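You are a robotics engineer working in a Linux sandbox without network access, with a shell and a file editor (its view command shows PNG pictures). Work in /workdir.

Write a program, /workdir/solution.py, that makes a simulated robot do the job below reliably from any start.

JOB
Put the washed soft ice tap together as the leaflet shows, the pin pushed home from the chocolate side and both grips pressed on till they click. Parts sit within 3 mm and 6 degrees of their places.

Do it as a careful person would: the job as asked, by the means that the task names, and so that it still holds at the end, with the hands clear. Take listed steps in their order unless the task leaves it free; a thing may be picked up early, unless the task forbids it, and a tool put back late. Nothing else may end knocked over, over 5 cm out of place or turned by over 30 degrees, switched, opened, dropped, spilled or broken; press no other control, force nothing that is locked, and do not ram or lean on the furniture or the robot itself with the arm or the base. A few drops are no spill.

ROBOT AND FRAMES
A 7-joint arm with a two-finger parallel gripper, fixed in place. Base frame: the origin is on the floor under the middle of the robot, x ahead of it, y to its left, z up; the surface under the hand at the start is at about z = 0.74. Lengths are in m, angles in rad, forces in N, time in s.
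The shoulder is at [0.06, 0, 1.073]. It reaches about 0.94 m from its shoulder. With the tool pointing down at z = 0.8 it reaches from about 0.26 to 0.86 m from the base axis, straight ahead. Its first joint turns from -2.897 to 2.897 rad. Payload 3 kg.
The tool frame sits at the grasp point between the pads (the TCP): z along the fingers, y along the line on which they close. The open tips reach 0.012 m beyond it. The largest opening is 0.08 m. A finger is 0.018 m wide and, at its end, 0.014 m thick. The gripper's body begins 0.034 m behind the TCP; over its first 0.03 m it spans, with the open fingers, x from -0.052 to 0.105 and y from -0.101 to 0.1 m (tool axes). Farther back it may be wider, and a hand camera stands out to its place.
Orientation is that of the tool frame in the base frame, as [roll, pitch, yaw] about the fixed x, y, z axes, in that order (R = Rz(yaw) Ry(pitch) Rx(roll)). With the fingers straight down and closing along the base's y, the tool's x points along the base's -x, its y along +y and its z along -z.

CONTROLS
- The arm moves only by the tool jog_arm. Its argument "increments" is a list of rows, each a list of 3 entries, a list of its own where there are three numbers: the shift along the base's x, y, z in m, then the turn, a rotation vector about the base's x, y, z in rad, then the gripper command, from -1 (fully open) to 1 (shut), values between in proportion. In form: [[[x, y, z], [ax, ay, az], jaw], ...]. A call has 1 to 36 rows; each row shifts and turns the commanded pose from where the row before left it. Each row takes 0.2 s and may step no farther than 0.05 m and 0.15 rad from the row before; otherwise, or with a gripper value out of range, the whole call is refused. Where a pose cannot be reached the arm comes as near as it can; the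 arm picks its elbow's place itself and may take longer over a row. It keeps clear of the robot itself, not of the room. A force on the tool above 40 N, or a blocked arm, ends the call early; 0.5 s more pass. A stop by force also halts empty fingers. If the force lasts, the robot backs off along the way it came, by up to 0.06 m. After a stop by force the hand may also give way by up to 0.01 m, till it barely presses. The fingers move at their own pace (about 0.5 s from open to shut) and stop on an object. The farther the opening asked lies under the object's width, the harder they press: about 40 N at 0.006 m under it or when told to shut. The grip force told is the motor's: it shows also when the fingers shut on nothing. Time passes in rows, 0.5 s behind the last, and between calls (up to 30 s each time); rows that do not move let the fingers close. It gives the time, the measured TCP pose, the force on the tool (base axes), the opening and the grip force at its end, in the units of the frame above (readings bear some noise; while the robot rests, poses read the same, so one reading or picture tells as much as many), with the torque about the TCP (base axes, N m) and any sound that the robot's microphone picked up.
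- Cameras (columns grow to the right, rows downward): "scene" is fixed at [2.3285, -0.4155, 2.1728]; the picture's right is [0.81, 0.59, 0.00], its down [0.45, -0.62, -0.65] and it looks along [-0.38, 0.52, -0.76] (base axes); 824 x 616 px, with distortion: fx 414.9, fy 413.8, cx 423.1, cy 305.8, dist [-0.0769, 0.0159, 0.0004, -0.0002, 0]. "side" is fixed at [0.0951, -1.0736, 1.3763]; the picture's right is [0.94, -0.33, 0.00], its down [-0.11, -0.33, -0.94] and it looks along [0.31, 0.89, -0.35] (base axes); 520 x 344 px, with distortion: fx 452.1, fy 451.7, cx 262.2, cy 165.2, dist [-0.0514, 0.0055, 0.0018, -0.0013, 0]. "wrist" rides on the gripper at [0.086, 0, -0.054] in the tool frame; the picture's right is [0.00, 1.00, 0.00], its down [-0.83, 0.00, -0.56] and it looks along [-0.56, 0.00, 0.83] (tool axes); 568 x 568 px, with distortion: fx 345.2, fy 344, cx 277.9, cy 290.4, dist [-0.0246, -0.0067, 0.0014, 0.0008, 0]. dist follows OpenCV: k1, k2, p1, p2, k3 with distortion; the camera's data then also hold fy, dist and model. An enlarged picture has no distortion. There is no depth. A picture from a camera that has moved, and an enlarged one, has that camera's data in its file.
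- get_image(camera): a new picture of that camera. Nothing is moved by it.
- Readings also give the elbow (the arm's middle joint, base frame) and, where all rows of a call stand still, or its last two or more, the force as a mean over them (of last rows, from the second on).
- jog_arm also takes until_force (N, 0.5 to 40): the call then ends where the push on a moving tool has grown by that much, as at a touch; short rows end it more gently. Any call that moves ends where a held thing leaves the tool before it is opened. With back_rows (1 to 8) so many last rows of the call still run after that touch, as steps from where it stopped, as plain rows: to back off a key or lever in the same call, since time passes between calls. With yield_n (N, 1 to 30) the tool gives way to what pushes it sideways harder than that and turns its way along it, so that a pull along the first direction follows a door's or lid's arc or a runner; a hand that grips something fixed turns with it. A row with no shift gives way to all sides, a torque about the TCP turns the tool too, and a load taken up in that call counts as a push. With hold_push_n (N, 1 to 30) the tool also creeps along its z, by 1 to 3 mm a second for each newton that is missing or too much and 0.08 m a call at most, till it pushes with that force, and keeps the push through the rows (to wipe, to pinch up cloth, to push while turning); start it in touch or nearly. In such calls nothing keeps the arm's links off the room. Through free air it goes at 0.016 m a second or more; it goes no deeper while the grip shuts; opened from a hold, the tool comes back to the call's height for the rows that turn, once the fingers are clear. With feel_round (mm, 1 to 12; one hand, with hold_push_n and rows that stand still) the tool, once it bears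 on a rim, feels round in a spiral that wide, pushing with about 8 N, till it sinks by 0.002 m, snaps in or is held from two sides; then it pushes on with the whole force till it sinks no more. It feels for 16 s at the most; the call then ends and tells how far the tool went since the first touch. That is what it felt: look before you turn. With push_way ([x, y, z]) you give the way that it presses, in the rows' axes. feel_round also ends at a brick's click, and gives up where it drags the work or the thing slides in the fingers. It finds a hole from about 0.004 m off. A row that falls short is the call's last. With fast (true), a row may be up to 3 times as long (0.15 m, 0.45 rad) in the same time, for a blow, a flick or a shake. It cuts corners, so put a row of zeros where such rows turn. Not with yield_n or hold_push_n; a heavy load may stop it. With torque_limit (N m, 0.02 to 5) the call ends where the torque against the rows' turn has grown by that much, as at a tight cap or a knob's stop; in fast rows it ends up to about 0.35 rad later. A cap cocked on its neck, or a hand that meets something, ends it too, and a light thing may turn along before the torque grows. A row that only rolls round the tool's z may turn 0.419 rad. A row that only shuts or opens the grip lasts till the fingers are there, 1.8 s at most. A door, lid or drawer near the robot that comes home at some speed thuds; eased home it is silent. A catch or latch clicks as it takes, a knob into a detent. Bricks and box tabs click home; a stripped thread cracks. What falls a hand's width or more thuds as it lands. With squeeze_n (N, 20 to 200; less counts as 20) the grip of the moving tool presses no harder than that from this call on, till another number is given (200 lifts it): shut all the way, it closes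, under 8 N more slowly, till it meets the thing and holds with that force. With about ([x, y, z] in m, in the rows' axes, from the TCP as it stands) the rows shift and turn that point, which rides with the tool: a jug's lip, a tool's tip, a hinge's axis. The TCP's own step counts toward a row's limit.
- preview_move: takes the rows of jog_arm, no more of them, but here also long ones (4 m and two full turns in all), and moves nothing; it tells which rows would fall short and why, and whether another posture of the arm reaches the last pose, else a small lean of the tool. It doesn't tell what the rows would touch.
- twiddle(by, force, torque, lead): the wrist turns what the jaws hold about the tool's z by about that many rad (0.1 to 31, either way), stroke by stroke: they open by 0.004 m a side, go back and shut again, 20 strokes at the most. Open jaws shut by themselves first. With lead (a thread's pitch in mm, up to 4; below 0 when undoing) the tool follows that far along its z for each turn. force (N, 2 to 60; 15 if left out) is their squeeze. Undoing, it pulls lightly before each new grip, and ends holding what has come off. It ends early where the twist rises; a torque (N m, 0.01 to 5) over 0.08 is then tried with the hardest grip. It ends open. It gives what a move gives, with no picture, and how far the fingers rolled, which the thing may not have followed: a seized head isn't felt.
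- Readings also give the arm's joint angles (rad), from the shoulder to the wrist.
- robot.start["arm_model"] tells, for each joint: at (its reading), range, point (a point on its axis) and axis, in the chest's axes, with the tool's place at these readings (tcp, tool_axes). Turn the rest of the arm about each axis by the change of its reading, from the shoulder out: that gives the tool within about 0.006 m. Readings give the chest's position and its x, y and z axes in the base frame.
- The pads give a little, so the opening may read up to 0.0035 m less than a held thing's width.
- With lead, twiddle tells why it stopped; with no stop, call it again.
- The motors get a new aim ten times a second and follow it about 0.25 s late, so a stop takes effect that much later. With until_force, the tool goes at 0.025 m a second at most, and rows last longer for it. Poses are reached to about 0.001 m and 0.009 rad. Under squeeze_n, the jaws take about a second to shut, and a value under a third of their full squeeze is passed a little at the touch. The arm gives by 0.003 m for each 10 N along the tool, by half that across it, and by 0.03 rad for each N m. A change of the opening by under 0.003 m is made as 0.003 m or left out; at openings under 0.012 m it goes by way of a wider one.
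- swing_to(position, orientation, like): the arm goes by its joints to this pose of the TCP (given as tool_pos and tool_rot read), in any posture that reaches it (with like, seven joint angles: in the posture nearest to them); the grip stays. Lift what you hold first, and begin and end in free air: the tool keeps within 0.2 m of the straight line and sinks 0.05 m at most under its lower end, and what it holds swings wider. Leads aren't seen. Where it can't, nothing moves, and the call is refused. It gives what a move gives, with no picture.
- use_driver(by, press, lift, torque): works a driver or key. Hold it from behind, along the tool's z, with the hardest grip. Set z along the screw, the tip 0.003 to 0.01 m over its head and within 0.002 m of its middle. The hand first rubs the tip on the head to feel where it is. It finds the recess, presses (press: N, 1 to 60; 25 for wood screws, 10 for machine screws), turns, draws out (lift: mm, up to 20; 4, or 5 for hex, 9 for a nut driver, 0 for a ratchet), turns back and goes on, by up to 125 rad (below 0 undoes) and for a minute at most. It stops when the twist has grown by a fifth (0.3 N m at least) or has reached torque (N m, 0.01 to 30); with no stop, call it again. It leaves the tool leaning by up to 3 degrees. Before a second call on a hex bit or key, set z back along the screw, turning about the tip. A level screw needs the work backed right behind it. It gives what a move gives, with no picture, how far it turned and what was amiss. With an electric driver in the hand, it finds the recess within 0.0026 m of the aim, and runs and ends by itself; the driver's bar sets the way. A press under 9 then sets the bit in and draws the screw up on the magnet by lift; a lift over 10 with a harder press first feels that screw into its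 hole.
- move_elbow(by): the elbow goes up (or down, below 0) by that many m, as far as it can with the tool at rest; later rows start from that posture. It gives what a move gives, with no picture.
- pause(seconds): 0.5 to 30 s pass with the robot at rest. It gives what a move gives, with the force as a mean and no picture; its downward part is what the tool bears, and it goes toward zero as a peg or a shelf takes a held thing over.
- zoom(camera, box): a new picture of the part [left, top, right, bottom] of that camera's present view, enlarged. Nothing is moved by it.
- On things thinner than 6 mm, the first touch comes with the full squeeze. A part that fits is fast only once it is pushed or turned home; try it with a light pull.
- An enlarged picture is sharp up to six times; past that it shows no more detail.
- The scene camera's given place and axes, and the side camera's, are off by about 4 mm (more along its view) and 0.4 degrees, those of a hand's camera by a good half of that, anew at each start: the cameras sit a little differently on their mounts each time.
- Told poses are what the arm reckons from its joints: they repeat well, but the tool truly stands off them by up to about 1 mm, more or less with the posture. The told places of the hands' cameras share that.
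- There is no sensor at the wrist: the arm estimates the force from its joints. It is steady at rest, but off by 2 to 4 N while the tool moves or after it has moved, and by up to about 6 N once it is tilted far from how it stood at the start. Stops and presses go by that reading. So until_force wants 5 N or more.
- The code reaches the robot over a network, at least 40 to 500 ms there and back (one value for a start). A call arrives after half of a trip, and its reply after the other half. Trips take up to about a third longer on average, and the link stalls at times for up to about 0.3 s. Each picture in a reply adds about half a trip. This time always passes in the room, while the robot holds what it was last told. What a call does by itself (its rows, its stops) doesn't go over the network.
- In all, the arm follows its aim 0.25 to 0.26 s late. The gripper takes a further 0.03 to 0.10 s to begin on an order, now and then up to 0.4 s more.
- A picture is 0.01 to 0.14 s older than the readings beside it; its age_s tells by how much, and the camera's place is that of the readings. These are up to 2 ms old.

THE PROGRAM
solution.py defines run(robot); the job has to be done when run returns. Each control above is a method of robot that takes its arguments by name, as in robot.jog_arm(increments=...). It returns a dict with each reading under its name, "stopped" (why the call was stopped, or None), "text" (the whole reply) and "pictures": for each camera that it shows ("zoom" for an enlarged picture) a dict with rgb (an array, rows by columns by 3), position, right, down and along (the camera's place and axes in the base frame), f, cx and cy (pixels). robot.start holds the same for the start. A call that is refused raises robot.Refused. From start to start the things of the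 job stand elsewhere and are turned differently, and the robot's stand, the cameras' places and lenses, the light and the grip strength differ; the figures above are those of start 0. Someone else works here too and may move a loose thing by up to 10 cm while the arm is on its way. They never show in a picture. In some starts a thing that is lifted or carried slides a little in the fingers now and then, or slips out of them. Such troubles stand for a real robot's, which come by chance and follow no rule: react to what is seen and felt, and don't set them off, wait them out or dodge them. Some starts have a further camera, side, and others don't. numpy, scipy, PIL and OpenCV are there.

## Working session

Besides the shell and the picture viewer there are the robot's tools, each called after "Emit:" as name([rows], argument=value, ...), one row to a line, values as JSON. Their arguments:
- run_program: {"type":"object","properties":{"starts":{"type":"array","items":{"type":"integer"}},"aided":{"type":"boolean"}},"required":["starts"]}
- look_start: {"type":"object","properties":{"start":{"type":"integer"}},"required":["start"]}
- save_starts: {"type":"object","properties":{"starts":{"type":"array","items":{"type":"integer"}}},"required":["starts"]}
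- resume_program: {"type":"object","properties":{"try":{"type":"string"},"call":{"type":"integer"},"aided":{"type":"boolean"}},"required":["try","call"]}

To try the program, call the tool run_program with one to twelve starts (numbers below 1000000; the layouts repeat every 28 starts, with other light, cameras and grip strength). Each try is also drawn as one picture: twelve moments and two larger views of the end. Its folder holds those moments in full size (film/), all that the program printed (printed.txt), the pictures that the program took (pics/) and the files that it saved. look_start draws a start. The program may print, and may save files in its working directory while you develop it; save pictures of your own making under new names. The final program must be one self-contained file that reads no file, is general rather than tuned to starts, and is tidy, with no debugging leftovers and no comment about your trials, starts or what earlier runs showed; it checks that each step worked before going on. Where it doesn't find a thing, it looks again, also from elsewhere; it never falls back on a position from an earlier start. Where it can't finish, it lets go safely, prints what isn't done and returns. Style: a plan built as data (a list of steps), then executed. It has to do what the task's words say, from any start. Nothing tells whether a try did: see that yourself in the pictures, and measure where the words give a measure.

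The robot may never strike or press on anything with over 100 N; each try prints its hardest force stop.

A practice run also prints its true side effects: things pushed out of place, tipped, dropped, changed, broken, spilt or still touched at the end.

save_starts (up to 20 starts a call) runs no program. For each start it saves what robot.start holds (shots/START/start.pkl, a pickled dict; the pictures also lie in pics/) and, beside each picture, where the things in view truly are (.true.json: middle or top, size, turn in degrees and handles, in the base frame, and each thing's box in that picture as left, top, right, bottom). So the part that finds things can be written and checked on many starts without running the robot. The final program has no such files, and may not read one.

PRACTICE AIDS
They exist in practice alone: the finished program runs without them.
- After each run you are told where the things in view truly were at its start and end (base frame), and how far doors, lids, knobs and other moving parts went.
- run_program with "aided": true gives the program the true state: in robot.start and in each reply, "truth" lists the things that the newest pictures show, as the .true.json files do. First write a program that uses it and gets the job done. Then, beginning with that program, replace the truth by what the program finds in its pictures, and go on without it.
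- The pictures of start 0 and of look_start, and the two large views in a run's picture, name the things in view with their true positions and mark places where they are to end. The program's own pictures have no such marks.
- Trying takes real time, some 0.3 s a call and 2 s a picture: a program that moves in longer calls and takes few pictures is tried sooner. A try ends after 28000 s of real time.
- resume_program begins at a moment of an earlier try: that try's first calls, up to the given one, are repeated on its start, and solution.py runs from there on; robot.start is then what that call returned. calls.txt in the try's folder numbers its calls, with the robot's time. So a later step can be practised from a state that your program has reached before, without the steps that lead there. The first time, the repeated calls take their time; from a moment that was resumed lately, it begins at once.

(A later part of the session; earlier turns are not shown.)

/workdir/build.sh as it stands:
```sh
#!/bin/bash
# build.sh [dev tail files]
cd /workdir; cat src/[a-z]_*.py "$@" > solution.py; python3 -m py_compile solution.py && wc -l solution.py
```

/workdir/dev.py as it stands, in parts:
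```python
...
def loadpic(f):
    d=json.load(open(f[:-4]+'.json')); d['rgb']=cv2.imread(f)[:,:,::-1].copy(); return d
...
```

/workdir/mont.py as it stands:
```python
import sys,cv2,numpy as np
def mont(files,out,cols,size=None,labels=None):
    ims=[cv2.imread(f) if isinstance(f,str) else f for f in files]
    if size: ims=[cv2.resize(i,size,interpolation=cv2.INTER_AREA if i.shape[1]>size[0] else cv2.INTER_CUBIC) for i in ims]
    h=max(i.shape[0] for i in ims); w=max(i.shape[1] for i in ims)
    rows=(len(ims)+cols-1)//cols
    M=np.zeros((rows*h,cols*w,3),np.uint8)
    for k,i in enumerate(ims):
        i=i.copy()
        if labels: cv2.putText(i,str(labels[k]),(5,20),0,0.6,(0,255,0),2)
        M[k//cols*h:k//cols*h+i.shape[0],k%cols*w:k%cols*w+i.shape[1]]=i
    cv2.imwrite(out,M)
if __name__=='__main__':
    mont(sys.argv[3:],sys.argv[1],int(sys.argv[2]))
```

Emit:
run_program(starts=[0], aided=true)

```text
start 0: the program crashed; ended at 54 s after 19 calls; force stops 0; side effects: none; picture: runs/018_start0/film.png
truly, at the start (base frame, m): soft ice tap block middle [0.642, 0.143, 0.8], turned -161.0 degrees; draw valve middle [0.664, 0.4, 0.789], turned -123.0 degrees; vanilla lever middle [0.667, -0.011, 0.789], turned -145.0 degrees; draw valve middle [0.656, 0.357, 0.789], turned 0.0 degrees; chocolate lever middle [0.639, -0.101, 0.789], turned 63.0 degrees; pivot pin middle [0.551, -0.081, 0.762], turned -90.0 degrees; lever grip middle [0.47, 0.372, 0.754], turned 79.0 degrees; lever grip middle [0.601, 0.272, 0.752], turned 166.0 degrees; lever board middle [0.595, -0.075, 0.752], turned -90.0 degrees
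truly, at the end (base frame, m): soft ice tap block middle [0.642, 0.143, 0.8], turned -161.0 degrees; draw valve middle [0.664, 0.4, 0.789], turned -123.0 degrees; vanilla lever middle [0.667, -0.011, 0.789], turned -145.0 degrees; draw valve middle [0.656, 0.357, 0.789], turned 0.0 degrees; chocolate lever middle [0.639, -0.101, 0.789], turned 63.0 degrees; pivot pin middle [0.551, -0.081, 0.762], turned -90.0 degrees; lever grip middle [0.47, 0.372, 0.754], turned 79.0 degrees; lever grip middle [0.601, 0.272, 0.752], turned 166.0 degrees; lever board middle [0.595, -0.075, 0.752], turned -90.0 degrees; soft ice tap leaflet middle [0.896, 0.181, 0.873], turned -91.0 degrees; valve board middle [0.595, 0.365, 0.751], turned -90.0 degrees
calls 19 cpu 30 real 89
Traceback (most recent call last):
  File "solution.py", line 1968, in run
    try: _run(ROBOT)
         ~~~~^^^^^^^
  File "solution.py", line 1897, in run
    fitter.carry_out(undone[0])
    ~~~~~~~~~~~~~~~~^^^^^^^^^^^
  File "solution.py", line 1652, in carry_out
    if self.advance(step):
       ~~~~~~~~~~~~^^^^^^
  File "solution.py", line 1665, in advance
    self.scene.take_stock()
    ~~~~~~~~~~~~~~~~~~~~~^^
  File "solution.py", line 1419, in take_stock
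    self.find_parts()
    ~~~~~~~~~~~~~~~^^
  File "solution.py", line 1955, in g
    try: r = f(self, *a, **k)
             ~^^^^^^^^^^^^^^^
  File "solution.py", line 1411, in find_parts
    self.examine(kind, place)
    ~~~~~~~~~~~~^^^^^^^^^^^^^
  File "solution.py", line 1955, in g
    try: r = f(self, *a, **k)
             ~^^^^^^^^^^^^^^^
  File "solution.py", line 1379, in examine
    at, quality = recognise(views, kind, place, reach, self.table, known)
                  ~~~~~~~~~^^^^^^^^^^^^^^^^^^^^^^^^^^^^^^^^^^^^^^^^^^^^^^
  File "solution.py", line 880, in recognise
    return best_fit(views, shape, poses, (3, 2.2, 1.5, 1, 0.6), spring((4, 4, 2), (4, 4, 8)), blockers=known, enough=0.88)
  File "solution.py", line 1935, in spy_fit
    T = [t for t in ROBOT.last.get('truth') or [] if (KINDS.get(t['name']) or BLOCK).shape is shape and (t['name'] in KINDS or 'block' in t['name'])]
                                                      ^^^^^
NameError: name 'KINDS' is not defined
```

```bash
cd /workdir && echo "KINDS={'draw valve':VALVE,'vanilla lever':VANILLA,'chocolate lever':CHOCOLATE,'pivot pin':PIN,'lever grip':GRIP}" >> tail_spy.py && ./build.sh tail_spy.py tail_dev.py && (python3 -m pyflakes solution.py 2>&1 | head)
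```

```text
1972 solution.py
python3.13: No module named pyflakes
```

Emit:
run_program(starts=[0], aided=true)

```text
start 0: the program ran to its end; ended at 734 s after 310 calls; force stops 0; side effects: none; picture: runs/019_start0/film.png
truly, at the start (base frame, m): soft ice tap block middle [0.642, 0.143, 0.8], turned -161.0 degrees; draw valve middle [0.664, 0.4, 0.789], turned -123.0 degrees; vanilla lever middle [0.667, -0.011, 0.789], turned -145.0 degrees; draw valve middle [0.656, 0.357, 0.789], turned 0.0 degrees; chocolate lever middle [0.639, -0.101, 0.789], turned 63.0 degrees; pivot pin middle [0.551, -0.081, 0.762], turned -90.0 degrees; lever grip middle [0.47, 0.372, 0.754], turned 79.0 degrees; lever grip middle [0.601, 0.272, 0.752], turned 166.0 degrees; lever board middle [0.595, -0.075, 0.752], turned -90.0 degrees
truly, at the end (base frame, m): soft ice tap block middle [0.642, 0.143, 0.8], turned -161.0 degrees; draw valve middle [0.62, 0.123, 0.827], turned -174.0 degrees; vanilla lever middle [0.667, 0.158, 0.877], turned -160.0 degrees; draw valve middle [0.673, 0.141, 0.827], turned 87.0 degrees; chocolate lever middle [0.613, 0.14, 0.877], turned -162.0 degrees; pivot pin middle [0.628, 0.162, 0.849], turned -161.0 degrees; lever grip middle [0.47, 0.372, 0.754], turned 79.0 degrees; lever grip middle [0.662, 0.173, 0.92], turned 107.0 degrees; lever board middle [0.595, -0.075, 0.752], turned -90.0 degrees; soft ice tap leaflet middle [0.896, 0.181, 0.873], turned -91.0 degrees; valve board middle [0.595, 0.365, 0.751], turned -90.0 degrees
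press a grip onto the chocolate lever: the grip can't be taken where it lies
press a grip onto the chocolate lever: the grip can't be taken where it lies
press a grip onto the chocolate lever: the grip can't be taken where it lies
press a grip onto the chocolate lever: the grip can't be taken where it lies
press a grip onto the chocolate lever: the grip can't be taken where it lies
press a grip onto the chocolate lever: the grip can't be taken where it lies
press a grip onto the chocolate lever: the grip can't be taken where it lies
Not done: press a grip onto the chocolate lever
calls 309 cpu 177 real 978
```

```bash
cd /workdir && grep -v "^   [0-9]" runs/019_start0/log.txt | cut -c1-170 | head -120; grep -n "PUT press" -A32 runs/019_start0/log.txt | cut -c1-260 | head -60
```

```text
SURVEY cpu1
MEASURE_BLOCK cpu8
FIND_PARTS cpu13
EXAMINE pin [549. -81. 762.] cpu30
  fit recognise q0.80 at[549.6 -82.  761.6] tilt89 d[ 0.2 -0.7 -0. ][1.  0.  0.3] true[1.4 1.  0.4]
  fit recognise q0.77 at[549.5 -81.4 761.4] tilt90 d[ 0.1 -0.2 -0.2][ 0.3 -0.2 -0.2] true[1.5 0.4 0.6]
EXAMINE grip [469. 371. 753.] cpu32
  fit recognise q0.94 at[469.6 370.9 754.8] tilt179 d[0.2 0.2 1.4][1.5 0.1 0.8] true[ 0.4  1.1 -0.8]
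  fit recognise q0.89 at[469.4 371.2 754. ] tilt179 d[0.1 0.4 0.6][ 1.  -0.1 -0.1] true[0.6 0.8 0. ]
EXAMINE valve [653. 355. 789.] cpu33
  fit recognise q0.92 at[655.4 355.6 788.6] tilt0 d[-1.   0.9 -0. ][ 0.1  0.1 -0.3] true[0.6 1.4 0.4]
  fit recognise q0.92 at[655.4 355.7 788.6] tilt0 d[-1.   0.9  0. ][0.1 0.  1.5] true[0.6 1.3 0.4]
EXAMINE grip [597. 275. 753.] cpu34
  fit recognise q0.94 at[599.9 271.9 751.4] tilt87 d[-0.5  0.1 -0.4][-2.5  0.   4.8] true[1.1 0.1 0.6]
  fit recognise q0.90 at[599.9 271.6 751.9] tilt87 d[-0.5 -0.2 -0. ][-2.9 -0.2 -2.7] true[1.1 0.4 0.1]
EXAMINE vanilla lever [665.  -9. 779.] cpu35
  fit recognise q0.94 at[666.4 -12.5 788.4] tilt0 d[-1.9 -3.2 -0.2][ 0.3  0.2 -9.9] true[0.6 1.5 0.6]
  fit recognise q0.92 at[666.2 -12.3 788.5] tilt0 d[ 0.8 -0.1 -0.1][0.2 0.1 5. ] true[0.8 1.3 0.5]
EXAMINE chocolate lever [ 637. -101.  789.] cpu37
  fit recognise q0.92 at[ 637.7 -101.7  787.9] tilt0 d[ 0.4 -0.4 -0.7][0.  0.1 2.5] true[1.3 0.7 1.1]
  fit recognise q0.92 at[ 637.6 -102.   788.5] tilt0 d[ 0.2 -0.8 -0.1][0.  0.  2.5] true[1.4 1.  0.5]
EXAMINE valve [661. 399. 789.] cpu38
  fit recognise q0.86 at[663.4 398.6 788.6] tilt0 d[-0.9 -0.1 -0. ][0.1 0.  0.9] true[0.6 1.4 0.4]
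  fit recognise q0.88 at[663.6 398.7 788.4] tilt0 d[-0.7 -0.  -0.1][ 0.1  0.1 -0.9] true[0.4 1.3 0.6]
PICK drop a valve into the vanilla bore cpu41
GRASP grasp z[ 0.  0. -1.] p[-0.  0. 74.] c0.0 reach z[-0.  0. -1.] c0.0 o40 cpu42
  fit grasp q0.92 at[655.6 355.6 789. ] tilt0 d[ 0.2 -0.1  0.4][ 0.   0.1 -0.1] true[ 0.4  1.4 -0. ]
  fit check_hold q0.96 at[655.7 355.3 833.7] tilt0 d[ 0.2 -0.3 -0.5][-0.2 -0.1  0. ] true[0.3 1.7 0.3]
  fit check_hold q0.97 at[655.6 355.3 833.7] tilt0 d[ 0.1 -0.3 -0.6][-0.2 -0.1  0. ] true[0.4 1.7 0.3]
PUT drop a valve into the vanilla bore cpu42
  fit check_hold q0.83 at[670.7 140.3 906.6] tilt1 d[-1.6  0.4 -0.8][0.1 0.6 0. ] true[0.3 1.7 0.4]
  fit check_hold q0.88 at[670.5 140.4 906.7] tilt0 d[-1.8  0.5 -0.7][-0.1  0.3  0. ] true[0.5 1.6 0.3]
INSERT drop a valve into the vanilla bore 0.0 0.032 cpu44
  fit check_block q0.88 at[641.8 142.5 799.5] tilt0 d[ 0.4 -0.2 -0.1][0. 0. 0.] true[0.2 0.5 0.5]
PRESS drop a valve into the vanilla bore 0.0 cpu44
  press -> -0.0009118144618916081
IS_HOME drop a valve into the vanilla bore cpu44
  fit check_block q0.83 at[641.4 142.7 799.6] tilt0 d[-0.3  0.3  0. ][ 0.  0. -0.] true[0.6 0.3 0.4]
  fit is_home q0.87 at[672.3 139.7 826.8] tilt0 d[ 0.3 -0.1  0.3][-0.1  0.2 -0. ] true[0.7 1.3 0.2]
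  is_home -> True
PICK drop a valve into the chocolate bore cpu44
GRASP grasp z[ 0.  0. -1.] p[-0.  0. 74.] c0.0 reach z[-0.  0. -1.] c0.0 o40 cpu44
  fit grasp q0.89 at[663.6 398.7 788.9] tilt0 d[-0.  -0.1  0.5][ 0.   0.  -0.2] true[0.4 1.3 0.1]
  fit check_hold q0.87 at[663.8 398.1 834.3] tilt0 d[ 0.1 -0.4 -0.2][ 0.3  0.  -0. ] true[ 0.2  0.9 -0.3]
  fit check_hold q0.86 at[664.  398.1 834.4] tilt0 d[ 0.2 -0.4 -0.1][ 0.3  0.1 -0. ] true[ 0.   0.9 -0.4]
PUT drop a valve into the chocolate bore cpu45
  fit check_hold q0.92 at[618.9 121.4 906.2] tilt1 d[ 0.3 -0.8  0.1][ 0.2 -0.5  0. ] true[1.1 1.6 0.8]
  fit check_hold q0.92 at[618.9 121.3 906.3] tilt1 d[ 0.3 -0.8  0.2][ 0.3 -0.5 -0. ] true[1.1 1.7 0.7]
INSERT drop a valve into the chocolate bore 0.0 0.032 cpu46
  fit check_block q0.86 at[641.5 142.6 799.7] tilt0 d[ 0.1 -0.2  0.2][0.  0.  0.1] true[0.5 0.4 0.3]
PRESS drop a valve into the chocolate bore 0.0 cpu46
  press -> 0.00019350659773324972
IS_HOME drop a valve into the chocolate bore cpu46
  fit check_block q0.86 at[641.6 142.6 800. ] tilt0 d[ 0.  -0.   0.2][ 0. -0.  0.] true[0.4 0.4 0. ]
  fit is_home q0.84 at[619.1 121.7 827.1] tilt0 d[-0.   0.1  0.1][ 0.   0.1 -0. ] true[ 0.9  1.3 -0.1]
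  is_home -> True
PICK slide the vanilla lever onto its valve cpu46
GRASP grasp z[ 0.  0. -1.] p[-0. -0. 46.] c0.0 reach z[-0.  0. -1.] c0.0 o30 cpu47
  fit grasp q0.95 at[666.1 -12.3 788.6] tilt0 d[-0.1 -0.   0.2][ 0.  -0.  -0.2] true[0.9 1.3 0.4]
  fit check_hold q0.95 at[665.1 -12.3 833.2] tilt0 d[-0.3 -0.7 -0. ][-0.  -0.2 -0. ] true[0.9 1.3 0.8]
  fit check_hold q0.94 at[665.4 -12.7 832.7] tilt1 d[ 0.  -1.2 -0.5][ 0.5  0.1 -0. ] true[0.6 1.7 1.3]
PUT slide the vanilla lever onto its valve cpu47
  fit check_hold q0.95 at[644.  220.9 878.2] tilt0 d[-0.3 -0.   0. ][-0.  0. -0.] true[1.  1.1 0.8]
  fit check_hold q0.95 at[644.  221.  878.3] tilt0 d[-0.4  0.1  0.2][-0.2 -0.  -0. ] true[1.  1.  0.7]
INSERT slide the vanilla lever onto its valve 0.0 0.022 cpu49
  fit check_block q0.91 at[641.5 143.2 799.3] tilt0 d[-0.1  0.6 -0.6][-0.   0.  -0.2] true[ 0.5 -0.2  0.7]
PRESS slide the vanilla lever onto its valve 0.0 cpu49
  press -> -0.0004602689151729266
IS_HOME slide the vanilla lever onto its valve cpu49
  fit check_block q0.90 at[641.8 142.5 799.3] tilt0 d[ 0.3 -0.7 -0. ][0.  0.  0.1] true[0.2 0.5 0.7]
  fit is_home q0.86 at[666.6 156.4 876.2] tilt1 d[-0.1 -0.  -0.2][-0.2  0.5  0.9] true[0.4 1.6 0.8]
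  is_home -> True
PICK slide the chocolate lever onto its valve cpu50
GRASP grasp z[ 0.  0. -1.] p[-0. -0. 46.] c0.0 reach z[-0.  0. -1.] c0.0 o30 cpu50
  fit grasp q0.92 at[ 637.7 -102.1  788.5] tilt0 d[ 0.2 -0.1 -0. ][-0.  -0.1 -0. ] true[1.3 1.1 0.5]
  fit check_hold q0.76 at[ 637.3 -102.6  833.2] tilt0 d[-0.5 -0.3 -0.1][-0.1  0.4  0. ] true[0.7 0.6 0.8]
  fit check_hold q0.81 at[ 635.6 -101.8  831.5] tilt2 d[-2.1  0.5 -1.8][-1.  -1.5  0.1] true[ 2.4 -0.2  2.5]
PUT slide the chocolate lever onto its valve cpu51
  fit check_hold q0.45 at[591.8 203.2 877.8] tilt0 d[-0.2 -0.  -0.2][-0.   0.1  0. ] true[-1.8  0.8  0.2]
  fit check_hold q0.51 at[592.3 202.  872.6] tilt5 d[ 0.3 -1.3 -5.5][-4.5 -1.4  0. ] true[-2.3  2.   5.4]
INSERT slide the chocolate lever onto its valve 0.0 0.022 cpu54
  fit check_block q0.95 at[641.5 142.7 799.2] tilt0 d[-0.3  0.3 -0.2][ 0. -0.  0.] true[0.5 0.3 0.8]
PRESS slide the chocolate lever onto its valve 0.0 cpu54
  press -> 0.05159434936368465
PRESS slide the chocolate lever onto its valve 0.0 cpu54
  press -> 0.051313622312674875
PRESS slide the chocolate lever onto its valve 0.0 cpu54
  press -> -0.0006828816834832099
IS_HOME slide the chocolate lever onto its valve cpu54
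  fit check_block q0.90 at[641.4 142.9 799.1] tilt0 d[-0.1  0.2 -0.1][ 0. -0. -0.] true[0.6 0.1 0.9]
  fit is_home q0.86 at[612.8 139.  876. ] tilt0 d[-0.4  0.1 -0.2][-0.4  0.   0.4] true[0.2 2.  1. ]
  is_home -> True
PICK push the pin home from the chocolate side cpu55
GRASP grasp z[1. 0. 0.] p[ -4.   0. -16.] c0.5 reach z[ 0.  0. -1.] c0.2 o34 cpu57
  fit grasp q0.88 at[549.7 -81.6 761.6] tilt90 d[ 0.2 -0.2  0.2][0.2 0.  0.2] true[1.3 0.6 0.4]
  fit check_hold q0.83 at[549.6 -81.  807.3] tilt90 d[-0.3  0.4  0.6][0.2 0.  0. ] true[0.4 1.  0.7]
  fit check_hold q0.83 at[549.6 -81.7 806.8] tilt91 d[-0.3 -0.3  0.1][-0.9  0.  -0. ] true[0.4 1.7 1.2]
PUT push the pin home from the chocolate side cpu57
   REFUSED swing_to it found no way there; nothing moved
  fit check_hold q0.54 at[512.1 121.8 848.8] tilt90 d[ 0.1 -0.7  0.5][ 0.1 -0.3 -0.4] true[-0.1  1.2  0.2]
  fit check_hold q0.83 at[512.7 120.  847.6] tilt90 d[ 0.7 -2.5 -0.7][-0.1  0.1 -0.7] true[-0.7  3.   1.4]
INSERT push the pin home from the chocolate side 0.0 0.026 cpu59
  fit check_block q0.92 at[641.1 140.9 799.1] tilt0 d[-0.3 -2.  -0. ][ 0.  -0.  -0.1] true[0.9 2.1 0.9]
PRESS push the pin home from the chocolate side 0.0 cpu59
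  press -> -0.001656809093603433
IS_HOME push the pin home from the chocolate side cpu59
  fit check_block q0.92 at[641.3 143.  799. ] tilt0 d[ 0.2  2.1 -0.1][ 0.  -0.   0.2] true[0.7 0.  1. ]
  fit is_home q0.85 at[627.4 161.  847.9] tilt89 d[-0.   0.1 -0.2][ 0.2 -0.7  0.1] true[0.6 1.  1.1]
  is_home -> True
PICK press a grip onto the vanilla lever cpu59
GRASP grasp z[1. 0. 0.] p[-4.  0. 17.] c0.2 reach z[ 0.   -0.05 -1.  ] c0.1 o40 cpu63
  fit grasp q0.93 at[600.1 271.5 751.8] tilt87 d[ 0.3 -0.  -0.1][ 0.3  0.  -0.2] true[0.9 0.5 0.2]
  fit check_hold q0.89 at[599.7 271.2 797.8] tilt88 d[-0.3 -0.  -0. ][ 0.3  0.  -0. ] true[0.3 0.8 0.2]
  fit check_hold q0.88 at[599.8 271.1 797.6] tilt88 d[-0.3 -0.2 -0.2][0.5 0.1 0. ] true[0.2 0.9 0.4]
PUT press a grip onto the vanilla lever cpu64
  fit check_hold q0.93 at[382.2 201.8 782. ] tilt90 d[ 0.1 -0.1  0. ][ 0.1 -0.  -0.1] true[-0.2  1.2 -0. ]
  fit check_hold q0.93 at[382.2 201.8 782. ] tilt90 d[ 0.1 -0.1  0. ][ 0.1 -0.  -0.1] true[-0.2  1.2  0. ]
SET_DOWN 0.032 cpu70
PICK press a grip onto the vanilla lever cpu70
GRASP grasp z[-0.97  0.   -0.26] p[ 4.  0. 18.] c0.2 reach z[ 0.06  0.25 -0.97] c0.6 o40 cpu73
233:PUT press a grip onto the vanilla lever cpu64
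234-   168 410s swing 0  p[546.2 241.4 881.5] F[ 0.4 -0.2 -1.1] w23.1 g40  
235-   169 412s swing 0  p[456.1 197.5 961.6] F[-0.3  0.2 -1.3] w23.1 g40  
236-   170 420s swing 0  p[381.7 198.8 785.9] F[-0.6 -0.5 -1.9] w23.1 g40  
237-  fit check_hold q0.93 at[382.2 201.8 782. ] tilt90 d[ 0.1 -0.1  0. ][ 0.1 -0.  -0.1] true[-0.2  1.2 -0. ]
238-  fit check_hold q0.93 at[382.2 201.8 782. ] tilt90 d[ 0.1 -0.1  0. ][ 0.1 -0.  -0.1] true[-0.2  1.2  0. ]
239-SET_DOWN 0.032 cpu70
240-   172 422s jog_a 9 {'until_force': 8} p[381.4 199.  761.5] F[-0.4 -0.6 -0.4] w23.1 g40  
241-   173 425s jog_a 16 {'until_force': 6} p[381.7 198.9 755.7] F[-0.6 -0.2 -1.4] w23.1 g40 stopped in row 11: the force on the tool changed by as much as was asked; the commanded pose now lies on the row's line, as far along as the tool got {'stopped in row 
242-   174 426s jog_a 1  p[381.7 199.  755.7] F[-0.6 -0.2 -1.3] w32.1 g0  
243-   175 429s jog_a 9  p[381.3 198.7 800.1] F[ 0.3  0.2 -1.7] w32.1 g0  
244-PICK press a grip onto the vanilla lever cpu70
245-GRASP grasp z[-0.97  0.   -0.26] p[ 4.  0. 18.] c0.2 reach z[ 0.06  0.25 -0.97] c0.6 o40 cpu73
246-   176 433s jog_a 1  p[381.2 198.8 800. ] F[ 0.3  0.1 -1.6] w40.3 g0  
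247-   177 437s swing 0  p[376.8 181.4 858.9] F[-1.7  0.9 -2.1] w40.3 g0  
248-   178 438s swing 0  p[377.1 181.8 819.2] F[ 0.   0.  -0.8] w40.3 g0  
249-  fit grasp q0.76 at[382.4 202.6 751.7] tilt89 d[ 0.6  0.5 -0.2][-0.6  0.1 -0.2] true[0.6 0.4 0.3]
250-   180 441s jog_a 9 {'until_force': 10} p[379.7 191.3 784.9] F[-0.4 -0.2 -0.3] w40.3 g0  
251-   181 446s jog_a 20 {'until_force': 8} p[381.4 198.3 756.5] F[-1.4 -0.2  0.4] w40.3 g0  
252-   182 446s jog_a 1  p[381.3 198.2 756.6] F[-1.7 -0.9  2.8] w23.3 g40  
253-   183 449s jog_a 8  p[381.5 198.8 801. ] F[ 0.  -0.2 -0.9] w23.3 g40  
254-  fit check_hold q0.81 at[382.3 203.5 795.9] tilt88 d[-0.3  0.2 -0.2][-1.2  0.3 -0. ] true[-0.3  0.5  0.1]
255-  fit check_hold q0.87 at[382.3 204.  795.6] tilt86 d[-0.2  0.7 -0.5][-3.1  0.7 -0. ] true[-0.3  0.   0.4]
256:PUT press a grip onto the vanilla lever cpu74
257-   185 452s swing 0  p[381.4 199.2 841. ] F[ 1.  -0.8 -1.3] w23.3 g40  
258-   186 457s swing 0  p[661.3 176.4 998.8] F[ 0.7  0.6 -4.8] w23.3 g40  
259-   187 458s swing 0  p[661.  177.2 958.9] F[-0.3  1.4 -4.3] w23.3 g40  
260-  fit check_hold q0.46 at[661.4 172.  954. ] tilt0 d[ 0.  -0.3  0.1][ 0.1  0.  -0. ] true[-0.4  1.  -1. ]
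261-  fit check_hold q0.69 at[661.2 172.6 958.3] tilt6 d[-0.2  0.3  4.3][-6.1 -0.9 -0. ] true[-0.2  0.4 -5.3]
262-INSERT press a grip onto the vanilla lever 0.0 0.032 cpu77
263-  fit check_block q0.80 at[641.2 141.7 799.5] tilt0 d[-0.1 -1.2  0.5][-0.   0.   0.2] true[0.8 1.3 0.5]
264-   190 460s jog_a 8 {'until_force': 10} p[661.3 174.9 936. ] F[-0.3  0.6 -2.7] w23.3 g40  
265-PRESS press a grip onto the vanilla lever 0.0 cpu77
266-   191 467s jog_a 27 {'until_force': 30} p[661.5 176.8 920.2] F[-1.3  0.6 22.8] w23.5 g40  {'heard': 'snap'}
267-  press -> -0.0003593251325544672
268-   192 468s jog_a 1  p[661.6 176.8 919.7] F[ 0.  -0.3 -4.4] w32.6 g0  
269-   193 471s jog_a 9  p[654.6 216.  925.4] F[ 0.5 -0.7 -2.5] w32.6 g0  
270-IS_HOME press a grip onto the vanilla lever cpu77
271-   194 473s swing 0  p[ 654.7  215.8 1016. ] F[-0.7 -0.4 -3.5] w32.6 g0  
272-   195 475s swing 0  p[ 654.   154.6 1030.3] F[-0.2 -0.1 -1.2] w32.6 g0  
273-  fit check_block q0.85 at[641.2 142.8 799.9] tilt0 d[0.1 1.  0.4][ 0.  -0.  -0.2] true[0.8 0.2 0.1]
274-  fit is_home q0.96 at[661.  172.3 919. ] tilt0 d[ 0.   0.6 -0.8][-0.1 -0.   0. ] true[1.  0.7 1. ]
275-  is_home -> True
276-PICK press a grip onto the chocolate lever cpu78
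277-TROUBLE in pick: the grip can't be taken where it lies
278-RECOVER cpu80
279-SURVEY cpu80
280-   197 479s jog_a 1  p[ 654.5  154.8 1030.4] F[ 0.2  0.4 -1.4] w14.5 g0  
281-   198 481s swing 0  p[ 618.4  137.2 1120.3] F[ 0.6 -0.2 -0.7] w14.5 g0  
282-   200 484s swing 0  p[ 513.2  354.7 1121.2] F[-0.4 -1.8 -0.8] w14.5 g0  
283-   202 487s swing 0  p[ 626.2 -101.2 1120.6] F[-0.4 -0.9 -0.5] w14.5 g0  
284-MEASURE_BLOCK cpu86
285-   204 497s swing 0  p[667.7 116.3 971.6] F[-0.7 -0.6 -1. ] w14.5 g0  
286-   206 499s swing 0  p[640.   48.  943.4] F[-1.1 -0.3 -1.2] w14.5 g0  
287-   208 507s swing 0  p[ 641.2  211.7 1000.7] F[ 0.5 -0.6 -1.4] w14.5 g0  
288-   209 508s swing 0  p[640.5 210.9 961.1] F[-0.9 -0.4 -1.7] w14.5 g0  
```

View /workdir/runs/019_start0/film.png

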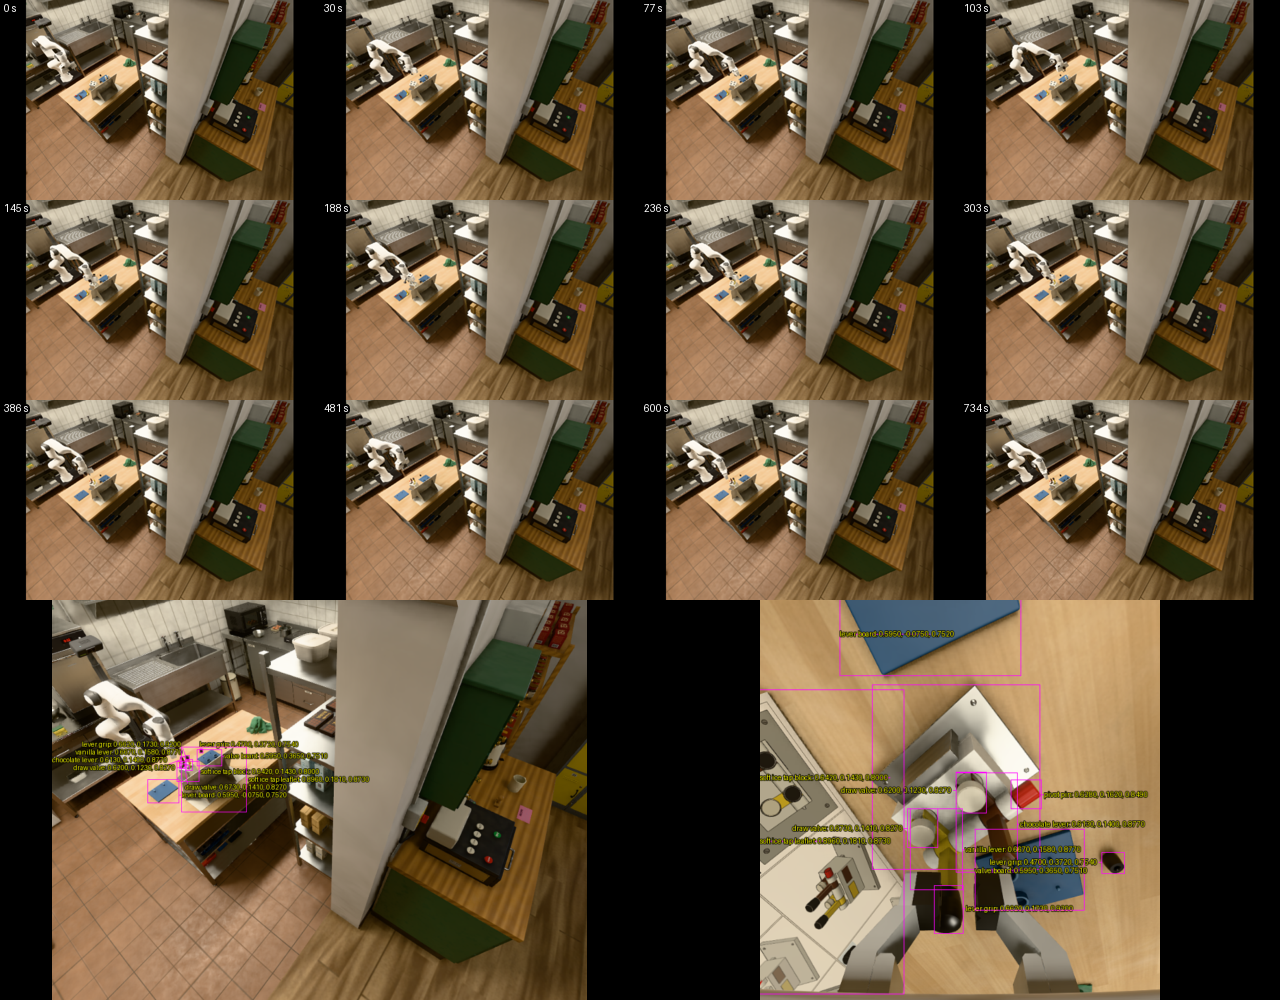

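```bash
cd /workdir && grep -n "PUT slide the choc" -B6 -A14 runs/019_start0/log.txt | cut -c1-150; grep -n "PUT push" -B5 -A14 runs/019_start0/log.txt | cut -c1-150; sed -n 118,150p runs/019_start0/calls.txt | cut -c1-100; cat runs/019_start0/pics/$(ls runs/019_start0/pics | grep zoom.json | head -1)
```

```text
150-   113 257s jog_a 9 {'until_force': 10} p[ 652.1 -109.8  836.3] F[-0.1  0.4 -1.5] w30.6 g0  
151-   114 261s jog_a 20 {'until_force': 8} p[ 651.9 -109.3  806.6] F[-0.1 -0.2 -0.7] w30.6 g0  
152-   115 262s jog_a 1  p[ 651.9 -109.3  806.5] F[ 0.  -0.3 -0.6] w13.4 g40  
153-   116 264s jog_a 8  p[ 651.9 -109.7  851.3] F[-0.7 -0.5 -1.8] w13.4 g40  
154-  fit check_hold q0.76 at[ 637.3 -102.6  833.2] tilt0 d[-0.5 -0.3 -0.1][-0.1  0.4  0. ] true[0.7 0.6 0.8]
155-  fit check_hold q0.81 at[ 635.6 -101.8  831.5] tilt2 d[-2.1  0.5 -1.8][-1.  -1.5  0.1] true[ 2.4 -0.2  2.5]
156:PUT slide the chocolate lever onto its valve cpu51
157-   118 273s swing 0  p[476.1 171.4 989.4] F[-0.1 -0.5 -0.9] w13.4 g40  
158-   119 275s swing 0  p[586.5 218.4 896.2] F[-0.9  0.8 -0.9] w13.4 g40  
159-  fit check_hold q0.45 at[591.8 203.2 877.8] tilt0 d[-0.2 -0.  -0.2][-0.   0.1  0. ] true[-1.8  0.8  0.2]
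160-  fit check_hold q0.51 at[592.3 202.  872.6] tilt5 d[ 0.3 -1.3 -5.5][-4.5 -1.4  0. ] true[-2.3  2.   5.4]
161-INSERT slide the chocolate lever onto its valve 0.0 0.022 cpu54
162-  fit check_block q0.95 at[641.5 142.7 799.2] tilt0 d[-0.3  0.3 -0.2][ 0. -0.  0.] true[0.5 0.3 0.8]
163-   122 277s jog_a 3 {'until_force': 10} p[589.5 210.1 896. ] F[-0.4  0.3 -1.1] w13.4 g40  
164-PRESS slide the chocolate lever onto its valve 0.0 cpu54
165-   123 280s jog_a 36 {'until_force': 8} p[591.5 202.8 896.8] F[-1.   0.8 -0.5] w13.4 g40 stopped in row 14: the force on the tool changed by as mu
166-  press -> 0.05159434936368465
167-   124 282s jog_a 3  p[589.2 209.9 896.4] F[ 0.3  1.2 -0.5] w13.4 g40  
168-   125 282s jog_a 1 {'until_force': 10} p[588.6 209.1 896.4] F[ 0.7  1.1 -0.1] w13.4 g40  
169-PRESS slide the chocolate lever onto its valve 0.0 cpu54
170-   126 286s jog_a 36 {'until_force': 8} p[590.3 202.1 896.7] F[-1.6  1.8 -1.5] w13.4 g40 stopped in row 13: the force on the tool changed by as mu
192-   140 323s jog_a 20 {'until_force': 8} p[ 549.6 -142.3  765.6] F[ 0.2  0.9 -0.1] w34.5 g0  
193-   141 324s jog_a 1  p[ 549.6 -142.3  765.6] F[ 0.1  0.8 -0.1] w16.5 g40  
194-   142 326s jog_a 8  p[ 549.7 -142.1  810.9] F[ 0.6  0.3 -1.2] w16.5 g40  
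195-  fit check_hold q0.83 at[549.6 -81.  807.3] tilt90 d[-0.3  0.4  0.6][0.2 0.  0. ] true[0.4 1.  0.7]
196-  fit check_hold q0.83 at[549.6 -81.7 806.8] tilt91 d[-0.3 -0.3  0.1][-0.9  0.  -0. ] true[0.4 1.7 1.2]
197:PUT push the pin home from the chocolate side cpu57
198-   144 329s swing 0  p[ 491.1 -125.1  890.2] F[-0.7 -0.4 -1.4] w16.5 g40  
199-   REFUSED swing_to it found no way there; nothing moved
200-   145 337s jog_a 36  p[455.    8.5 844.9] F[ 0.4 -0.6 -1.2] w16.5 g40  
201-   146 345s jog_a 36  p[449.9  90.6 846.5] F[ 0.5  0.  -2.9] w16.5 g40  
202-   147 347s jog_a 5  p[453.1 106.1 850.7] F[-0.4  0.3 -3.9] w16.5 g40  
203-  fit check_hold q0.54 at[512.1 121.8 848.8] tilt90 d[ 0.1 -0.7  0.5][ 0.1 -0.3 -0.4] true[-0.1  1.2  0.2]
204-  fit check_hold q0.83 at[512.7 120.  847.6] tilt90 d[ 0.7 -2.5 -0.7][-0.1  0.1 -0.7] true[-0.7  3.   1.4]
205-INSERT push the pin home from the chocolate side 0.0 0.026 cpu59
206-  fit check_block q0.92 at[641.1 140.9 799.1] tilt0 d[-0.3 -2.  -0. ][ 0.  -0.  -0.1] true[0.9 2.1 0.9]
207-   150 348s jog_a 3 {'until_force': 10} p[459.4 108.3 851.2] F[-0.6  0.1 -2.9] w16.5 g40  
208-PRESS push the pin home from the chocolate side 0.0 cpu59
209-   151 356s jog_a 36 {'until_force': 8} p[493.6 119.4 850.2] F[-0.5  0.9 -3.9] w16.5 g39  
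210-   152 364s jog_a 36 {'until_force': 8} p[527.9 130.9 850.5] F[ 0.5 -2.  -2.6] w16.5 g40  
211-   153 372s jog_a 36 {'until_force': 8} p[561.9 142.2 850.8] F[ 1.   0.  -4.4] w16.5 g40  
118 272.7 s swing_to
119 274.8 s swing_to
120 274.9 s zoom
121 275.4 s zoom
122 276.8 s jog_arm
123 280.2 s jog_arm
124 281.5 s jog_arm
125 282.3 s jog_arm
126 285.5 s jog_arm
127 286.7 s jog_arm
128 287.6 s jog_arm
129 295.4 s jog_arm
130 300.8 s jog_arm
131 301.7 s jog_arm
132 302.8 s jog_arm
133 305.3 s jog_arm
134 306.8 s swing_to
135 306.9 s zoom
136 310.1 s jog_arm
137 315.3 s swing_to
138 315.4 s zoom
139 318.0 s jog_arm
140 322.6 s jog_arm
141 323.6 s jog_arm
142 325.9 s jog_arm
143 326.0 s zoom
144 329.1 s swing_to
145 337.0 s jog_arm
146 345.0 s jog_arm
147 346.6 s jog_arm
148 346.7 s zoom
149 347.2 s zoom
150 348.5 s jog_arm
{"position": [0.5307, 0.0988, 1.0325], "right": [-0.3813, 0.9244, -0.0022], "down": [0.8, 0.3311, 0.5004], "along": [0.4634, 0.189, -0.8658], "f": 794.8, "cx": 284.0, "cy": 285.4, "age_s": 0.047}
```

```bash
cd /workdir && python3 - <<'E'
from dev import *
ims=[]
for n in (117,120,143,148,184,188):
    p=loadpic(f'runs/019_start0/pics/{n:03d}_zoom.png'); ims.append(p['rgb'][::-1,::-1,::-1].copy()); print(n,{k:v for k,v in p.items() if k!='rgb'})
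mont(ims,'v/a.png',3,size=(480,480))
E
```

```text
Traceback (most recent call last):
  File "<stdin>", line 4, in <module>
  File "/workdir/dev.py", line 6, in loadpic
    d=json.load(open(f[:-4]+'.json')); d['rgb']=cv2.imread(f)[:,:,::-1].copy(); return d
                ~~~~^^^^^^^^^^^^^^^^
FileNotFoundError: [Errno 2] No such file or directory: 'runs/019_start0/pics/117_zoom.json'
```

View /workdir/v/a.png

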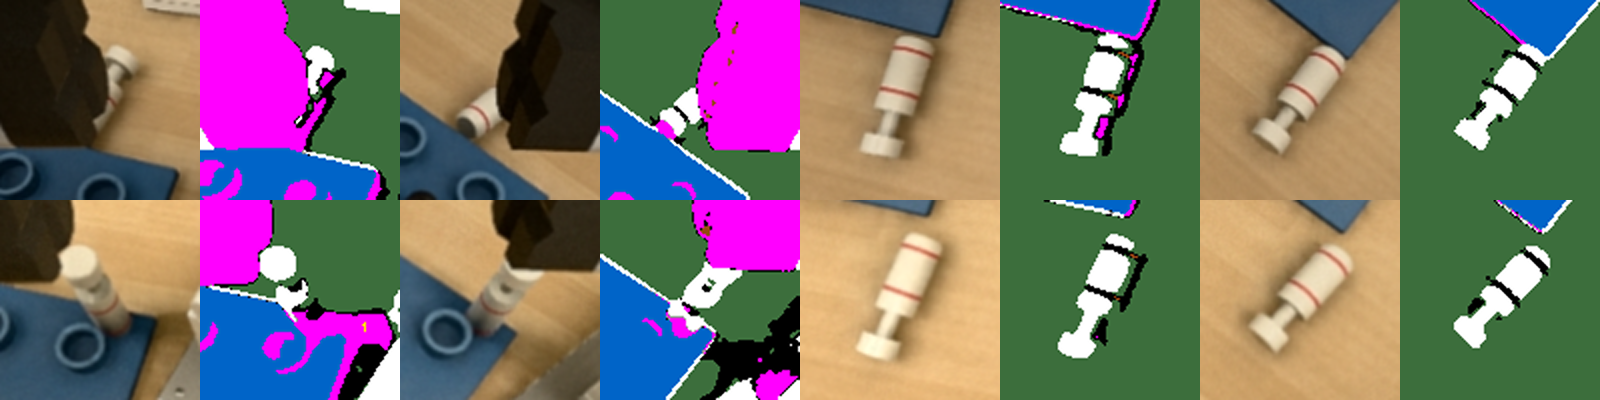

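```bash
cd /workdir && ls runs/019_start0/pics | grep png | tr '\n' ' '; python3 - <<'E'
from dev import *
ims=[]
for n in (118,121,144,149,185,189):
    p=loadpic(f'runs/019_start0/pics/{n:03d}_zoom.png'); ims.append(p['rgb'][::-1,::-1,::-1].copy()); print(n,{k:v for k,v in p.items() if k!='rgb'})
mont(ims,'v/a.png',3,size=(480,480))
E
```

```text
000_scene.png 000_side.png 000_wrist.png 003_wrist.png 006_wrist.png 008_wrist.png 011_zoom.png 013_zoom.png 016_zoom.png 019_zoom.png 021_zoom.png 024_zoom.png 026_zoom.png 029_zoom.png 031_zoom.png 034_zoom.png 036_zoom.png 039_zoom.png 041_zoom.png 045_zoom.png 048_zoom.png 050_zoom.png 053_zoom.png 056_zoom.png 059_zoom.png 063_zoom.png 069_zoom.png 074_zoom.png 075_zoom.png 084_zoom.png 088_zoom.png 094_zoom.png 097_zoom.png 098_zoom.png 107_zoom.png 110_zoom.png 116_zoom.png 120_zoom.png 121_zoom.png 132_zoom.png 137_zoom.png 142_zoom.png 146_zoom.png 147_zoom.png 163_zoom.png 166_zoom.png 172_zoom.png 179_zoom.png 180_zoom.png 190_zoom.png 195_zoom.png 200_zoom.png 205_zoom.png 214_zoom.png 219_zoom.png 224_zoom.png 225_zoom.png 232_zoom.png 236_wrist.png 238_wrist.png 240_wrist.png 242_zoom.png 244_zoom.png 248_zoom.png 251_zoom.png 253_zoom.png 256_wrist.png 258_wrist.png 260_wrist.png 263_zoom.png 265_zoom.png 268_zoom.png 271_zoom.png 273_zoom.png 276_wrist.png 279_wrist.png 281_wrist.png 283_zoom.png 285_zoom.png 288_zoom.png 290_zoom.png 293_zoom.png 296_wrist.png 298_wrist.png 300_wrist.png 302_zoom.png 304_zoom.png 308_zoom.png 311_zoom.png 313_zoom.png 316_wrist.png 318_wrist.png 320_wrist.png 323_zoom.png 325_zoom.png 328_zoom.png 331_zoom.png 333_zoom.png 336_wrist.png 338_wrist.png 340_wrist.png 343_zoom.png 345_zoom.png 348_zoom.png 351_zoom.png 353_zoom.png Traceback (most recent call last):
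  File "<stdin>", line 4, in <module>
  File "/workdir/dev.py", line 6, in loadpic
    d=json.load(open(f[:-4]+'.json')); d['rgb']=cv2.imread(f)[:,:,::-1].copy(); return d
                ~~~~^^^^^^^^^^^^^^^^
FileNotFoundError: [Errno 2] No such file or directory: 'runs/019_start0/pics/118_zoom.json'
```

View /workdir/v/a.png

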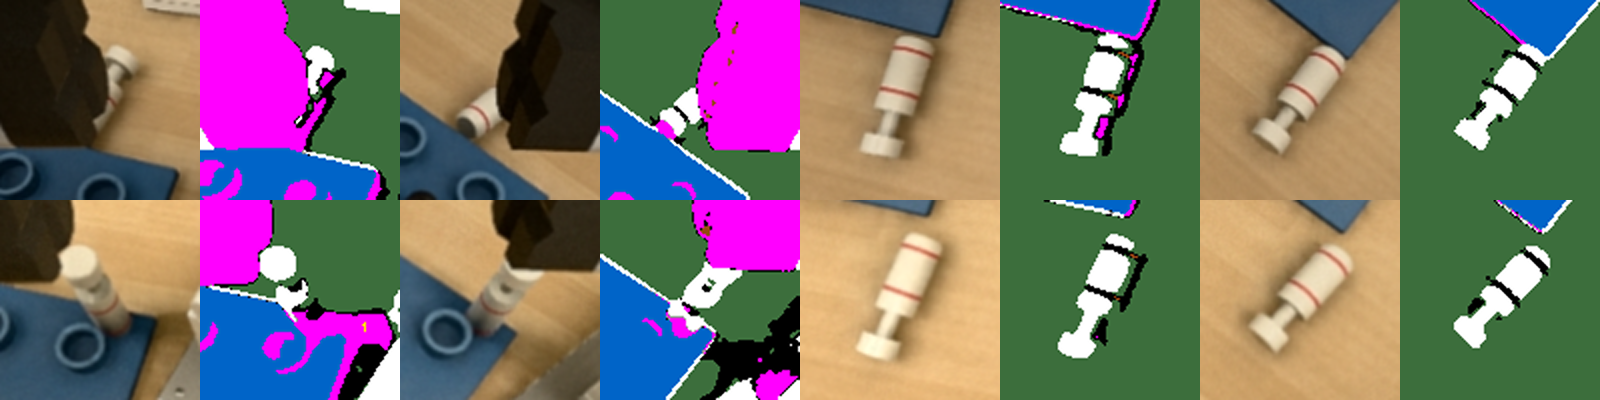

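```bash
cd /workdir && python3 - <<'E'
from dev import *
ims=[]
for n in (142,146,172,179,219,224):
    p=loadpic(f'runs/019_start0/pics/{n:03d}_zoom.png'); ims.append(p['rgb'][::-1,::-1,::-1].copy()); print(n,{k:v for k,v in p.items() if k!='rgb'})
mont(ims,'v/b.png',3,size=(480,480))
E
```

```text
142 {'position': [0.7268, -0.1499, 0.9059], 'right': [-0.4642, -0.8858, 0.0006], 'down': [-0.7317, 0.3838, 0.5634], 'along': [-0.4993, 0.2611, -0.8262], 'f': 580.3, 'cx': 283.5, 'cy': 87.4, 'age_s': 0.042}
146 {'position': [0.5585, 0.298, 0.9515], 'right': [0.9484, 0.317, -0.0034], 'down': [0.2659, -0.7894, 0.5534], 'along': [0.1726, -0.5258, -0.833], 'f': 580.4, 'cx': 281.7, 'cy': 87.5, 'age_s': 0.048}
172 {'position': [0.5485, -0.2289, 0.8655], 'right': [-1.0, 0.0044, -0.0018], 'down': [0.0027, 0.8228, 0.5684], 'along': [0.0041, 0.5684, -0.8228], 'f': 393.1, 'cx': 283.3, 'cy': 238.7, 'age_s': 0.022}
179 {'position': [0.3561, 0.1221, 0.8786], 'right': [-0.1636, 0.4801, -0.8618], 'down': [0.6313, 0.7223, 0.2825], 'along': [0.7581, -0.4978, -0.4213], 'f': 389.5, 'cx': 283.3, 'cy': 241.5, 'age_s': 0.022}
219 {'position': [0.3592, 0.1041, 0.8328], 'right': [-0.9743, 0.2254, 0.0005], 'down': [0.1493, 0.6432, 0.751], 'along': [0.1689, 0.7318, -0.6603], 'f': 1107.0, 'cx': 280.9, 'cy': -156.5, 'age_s': 0.042}
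224 {'position': [0.6557, 0.2034, 1.0569], 'right': [-0.9894, -0.1457, -0.0007], 'down': [-0.1126, 0.7675, -0.631], 'along': [0.0925, -0.6242, -0.7758], 'f': 1113.6, 'cx': 279.3, 'cy': -157.4, 'age_s': 0.039}
```

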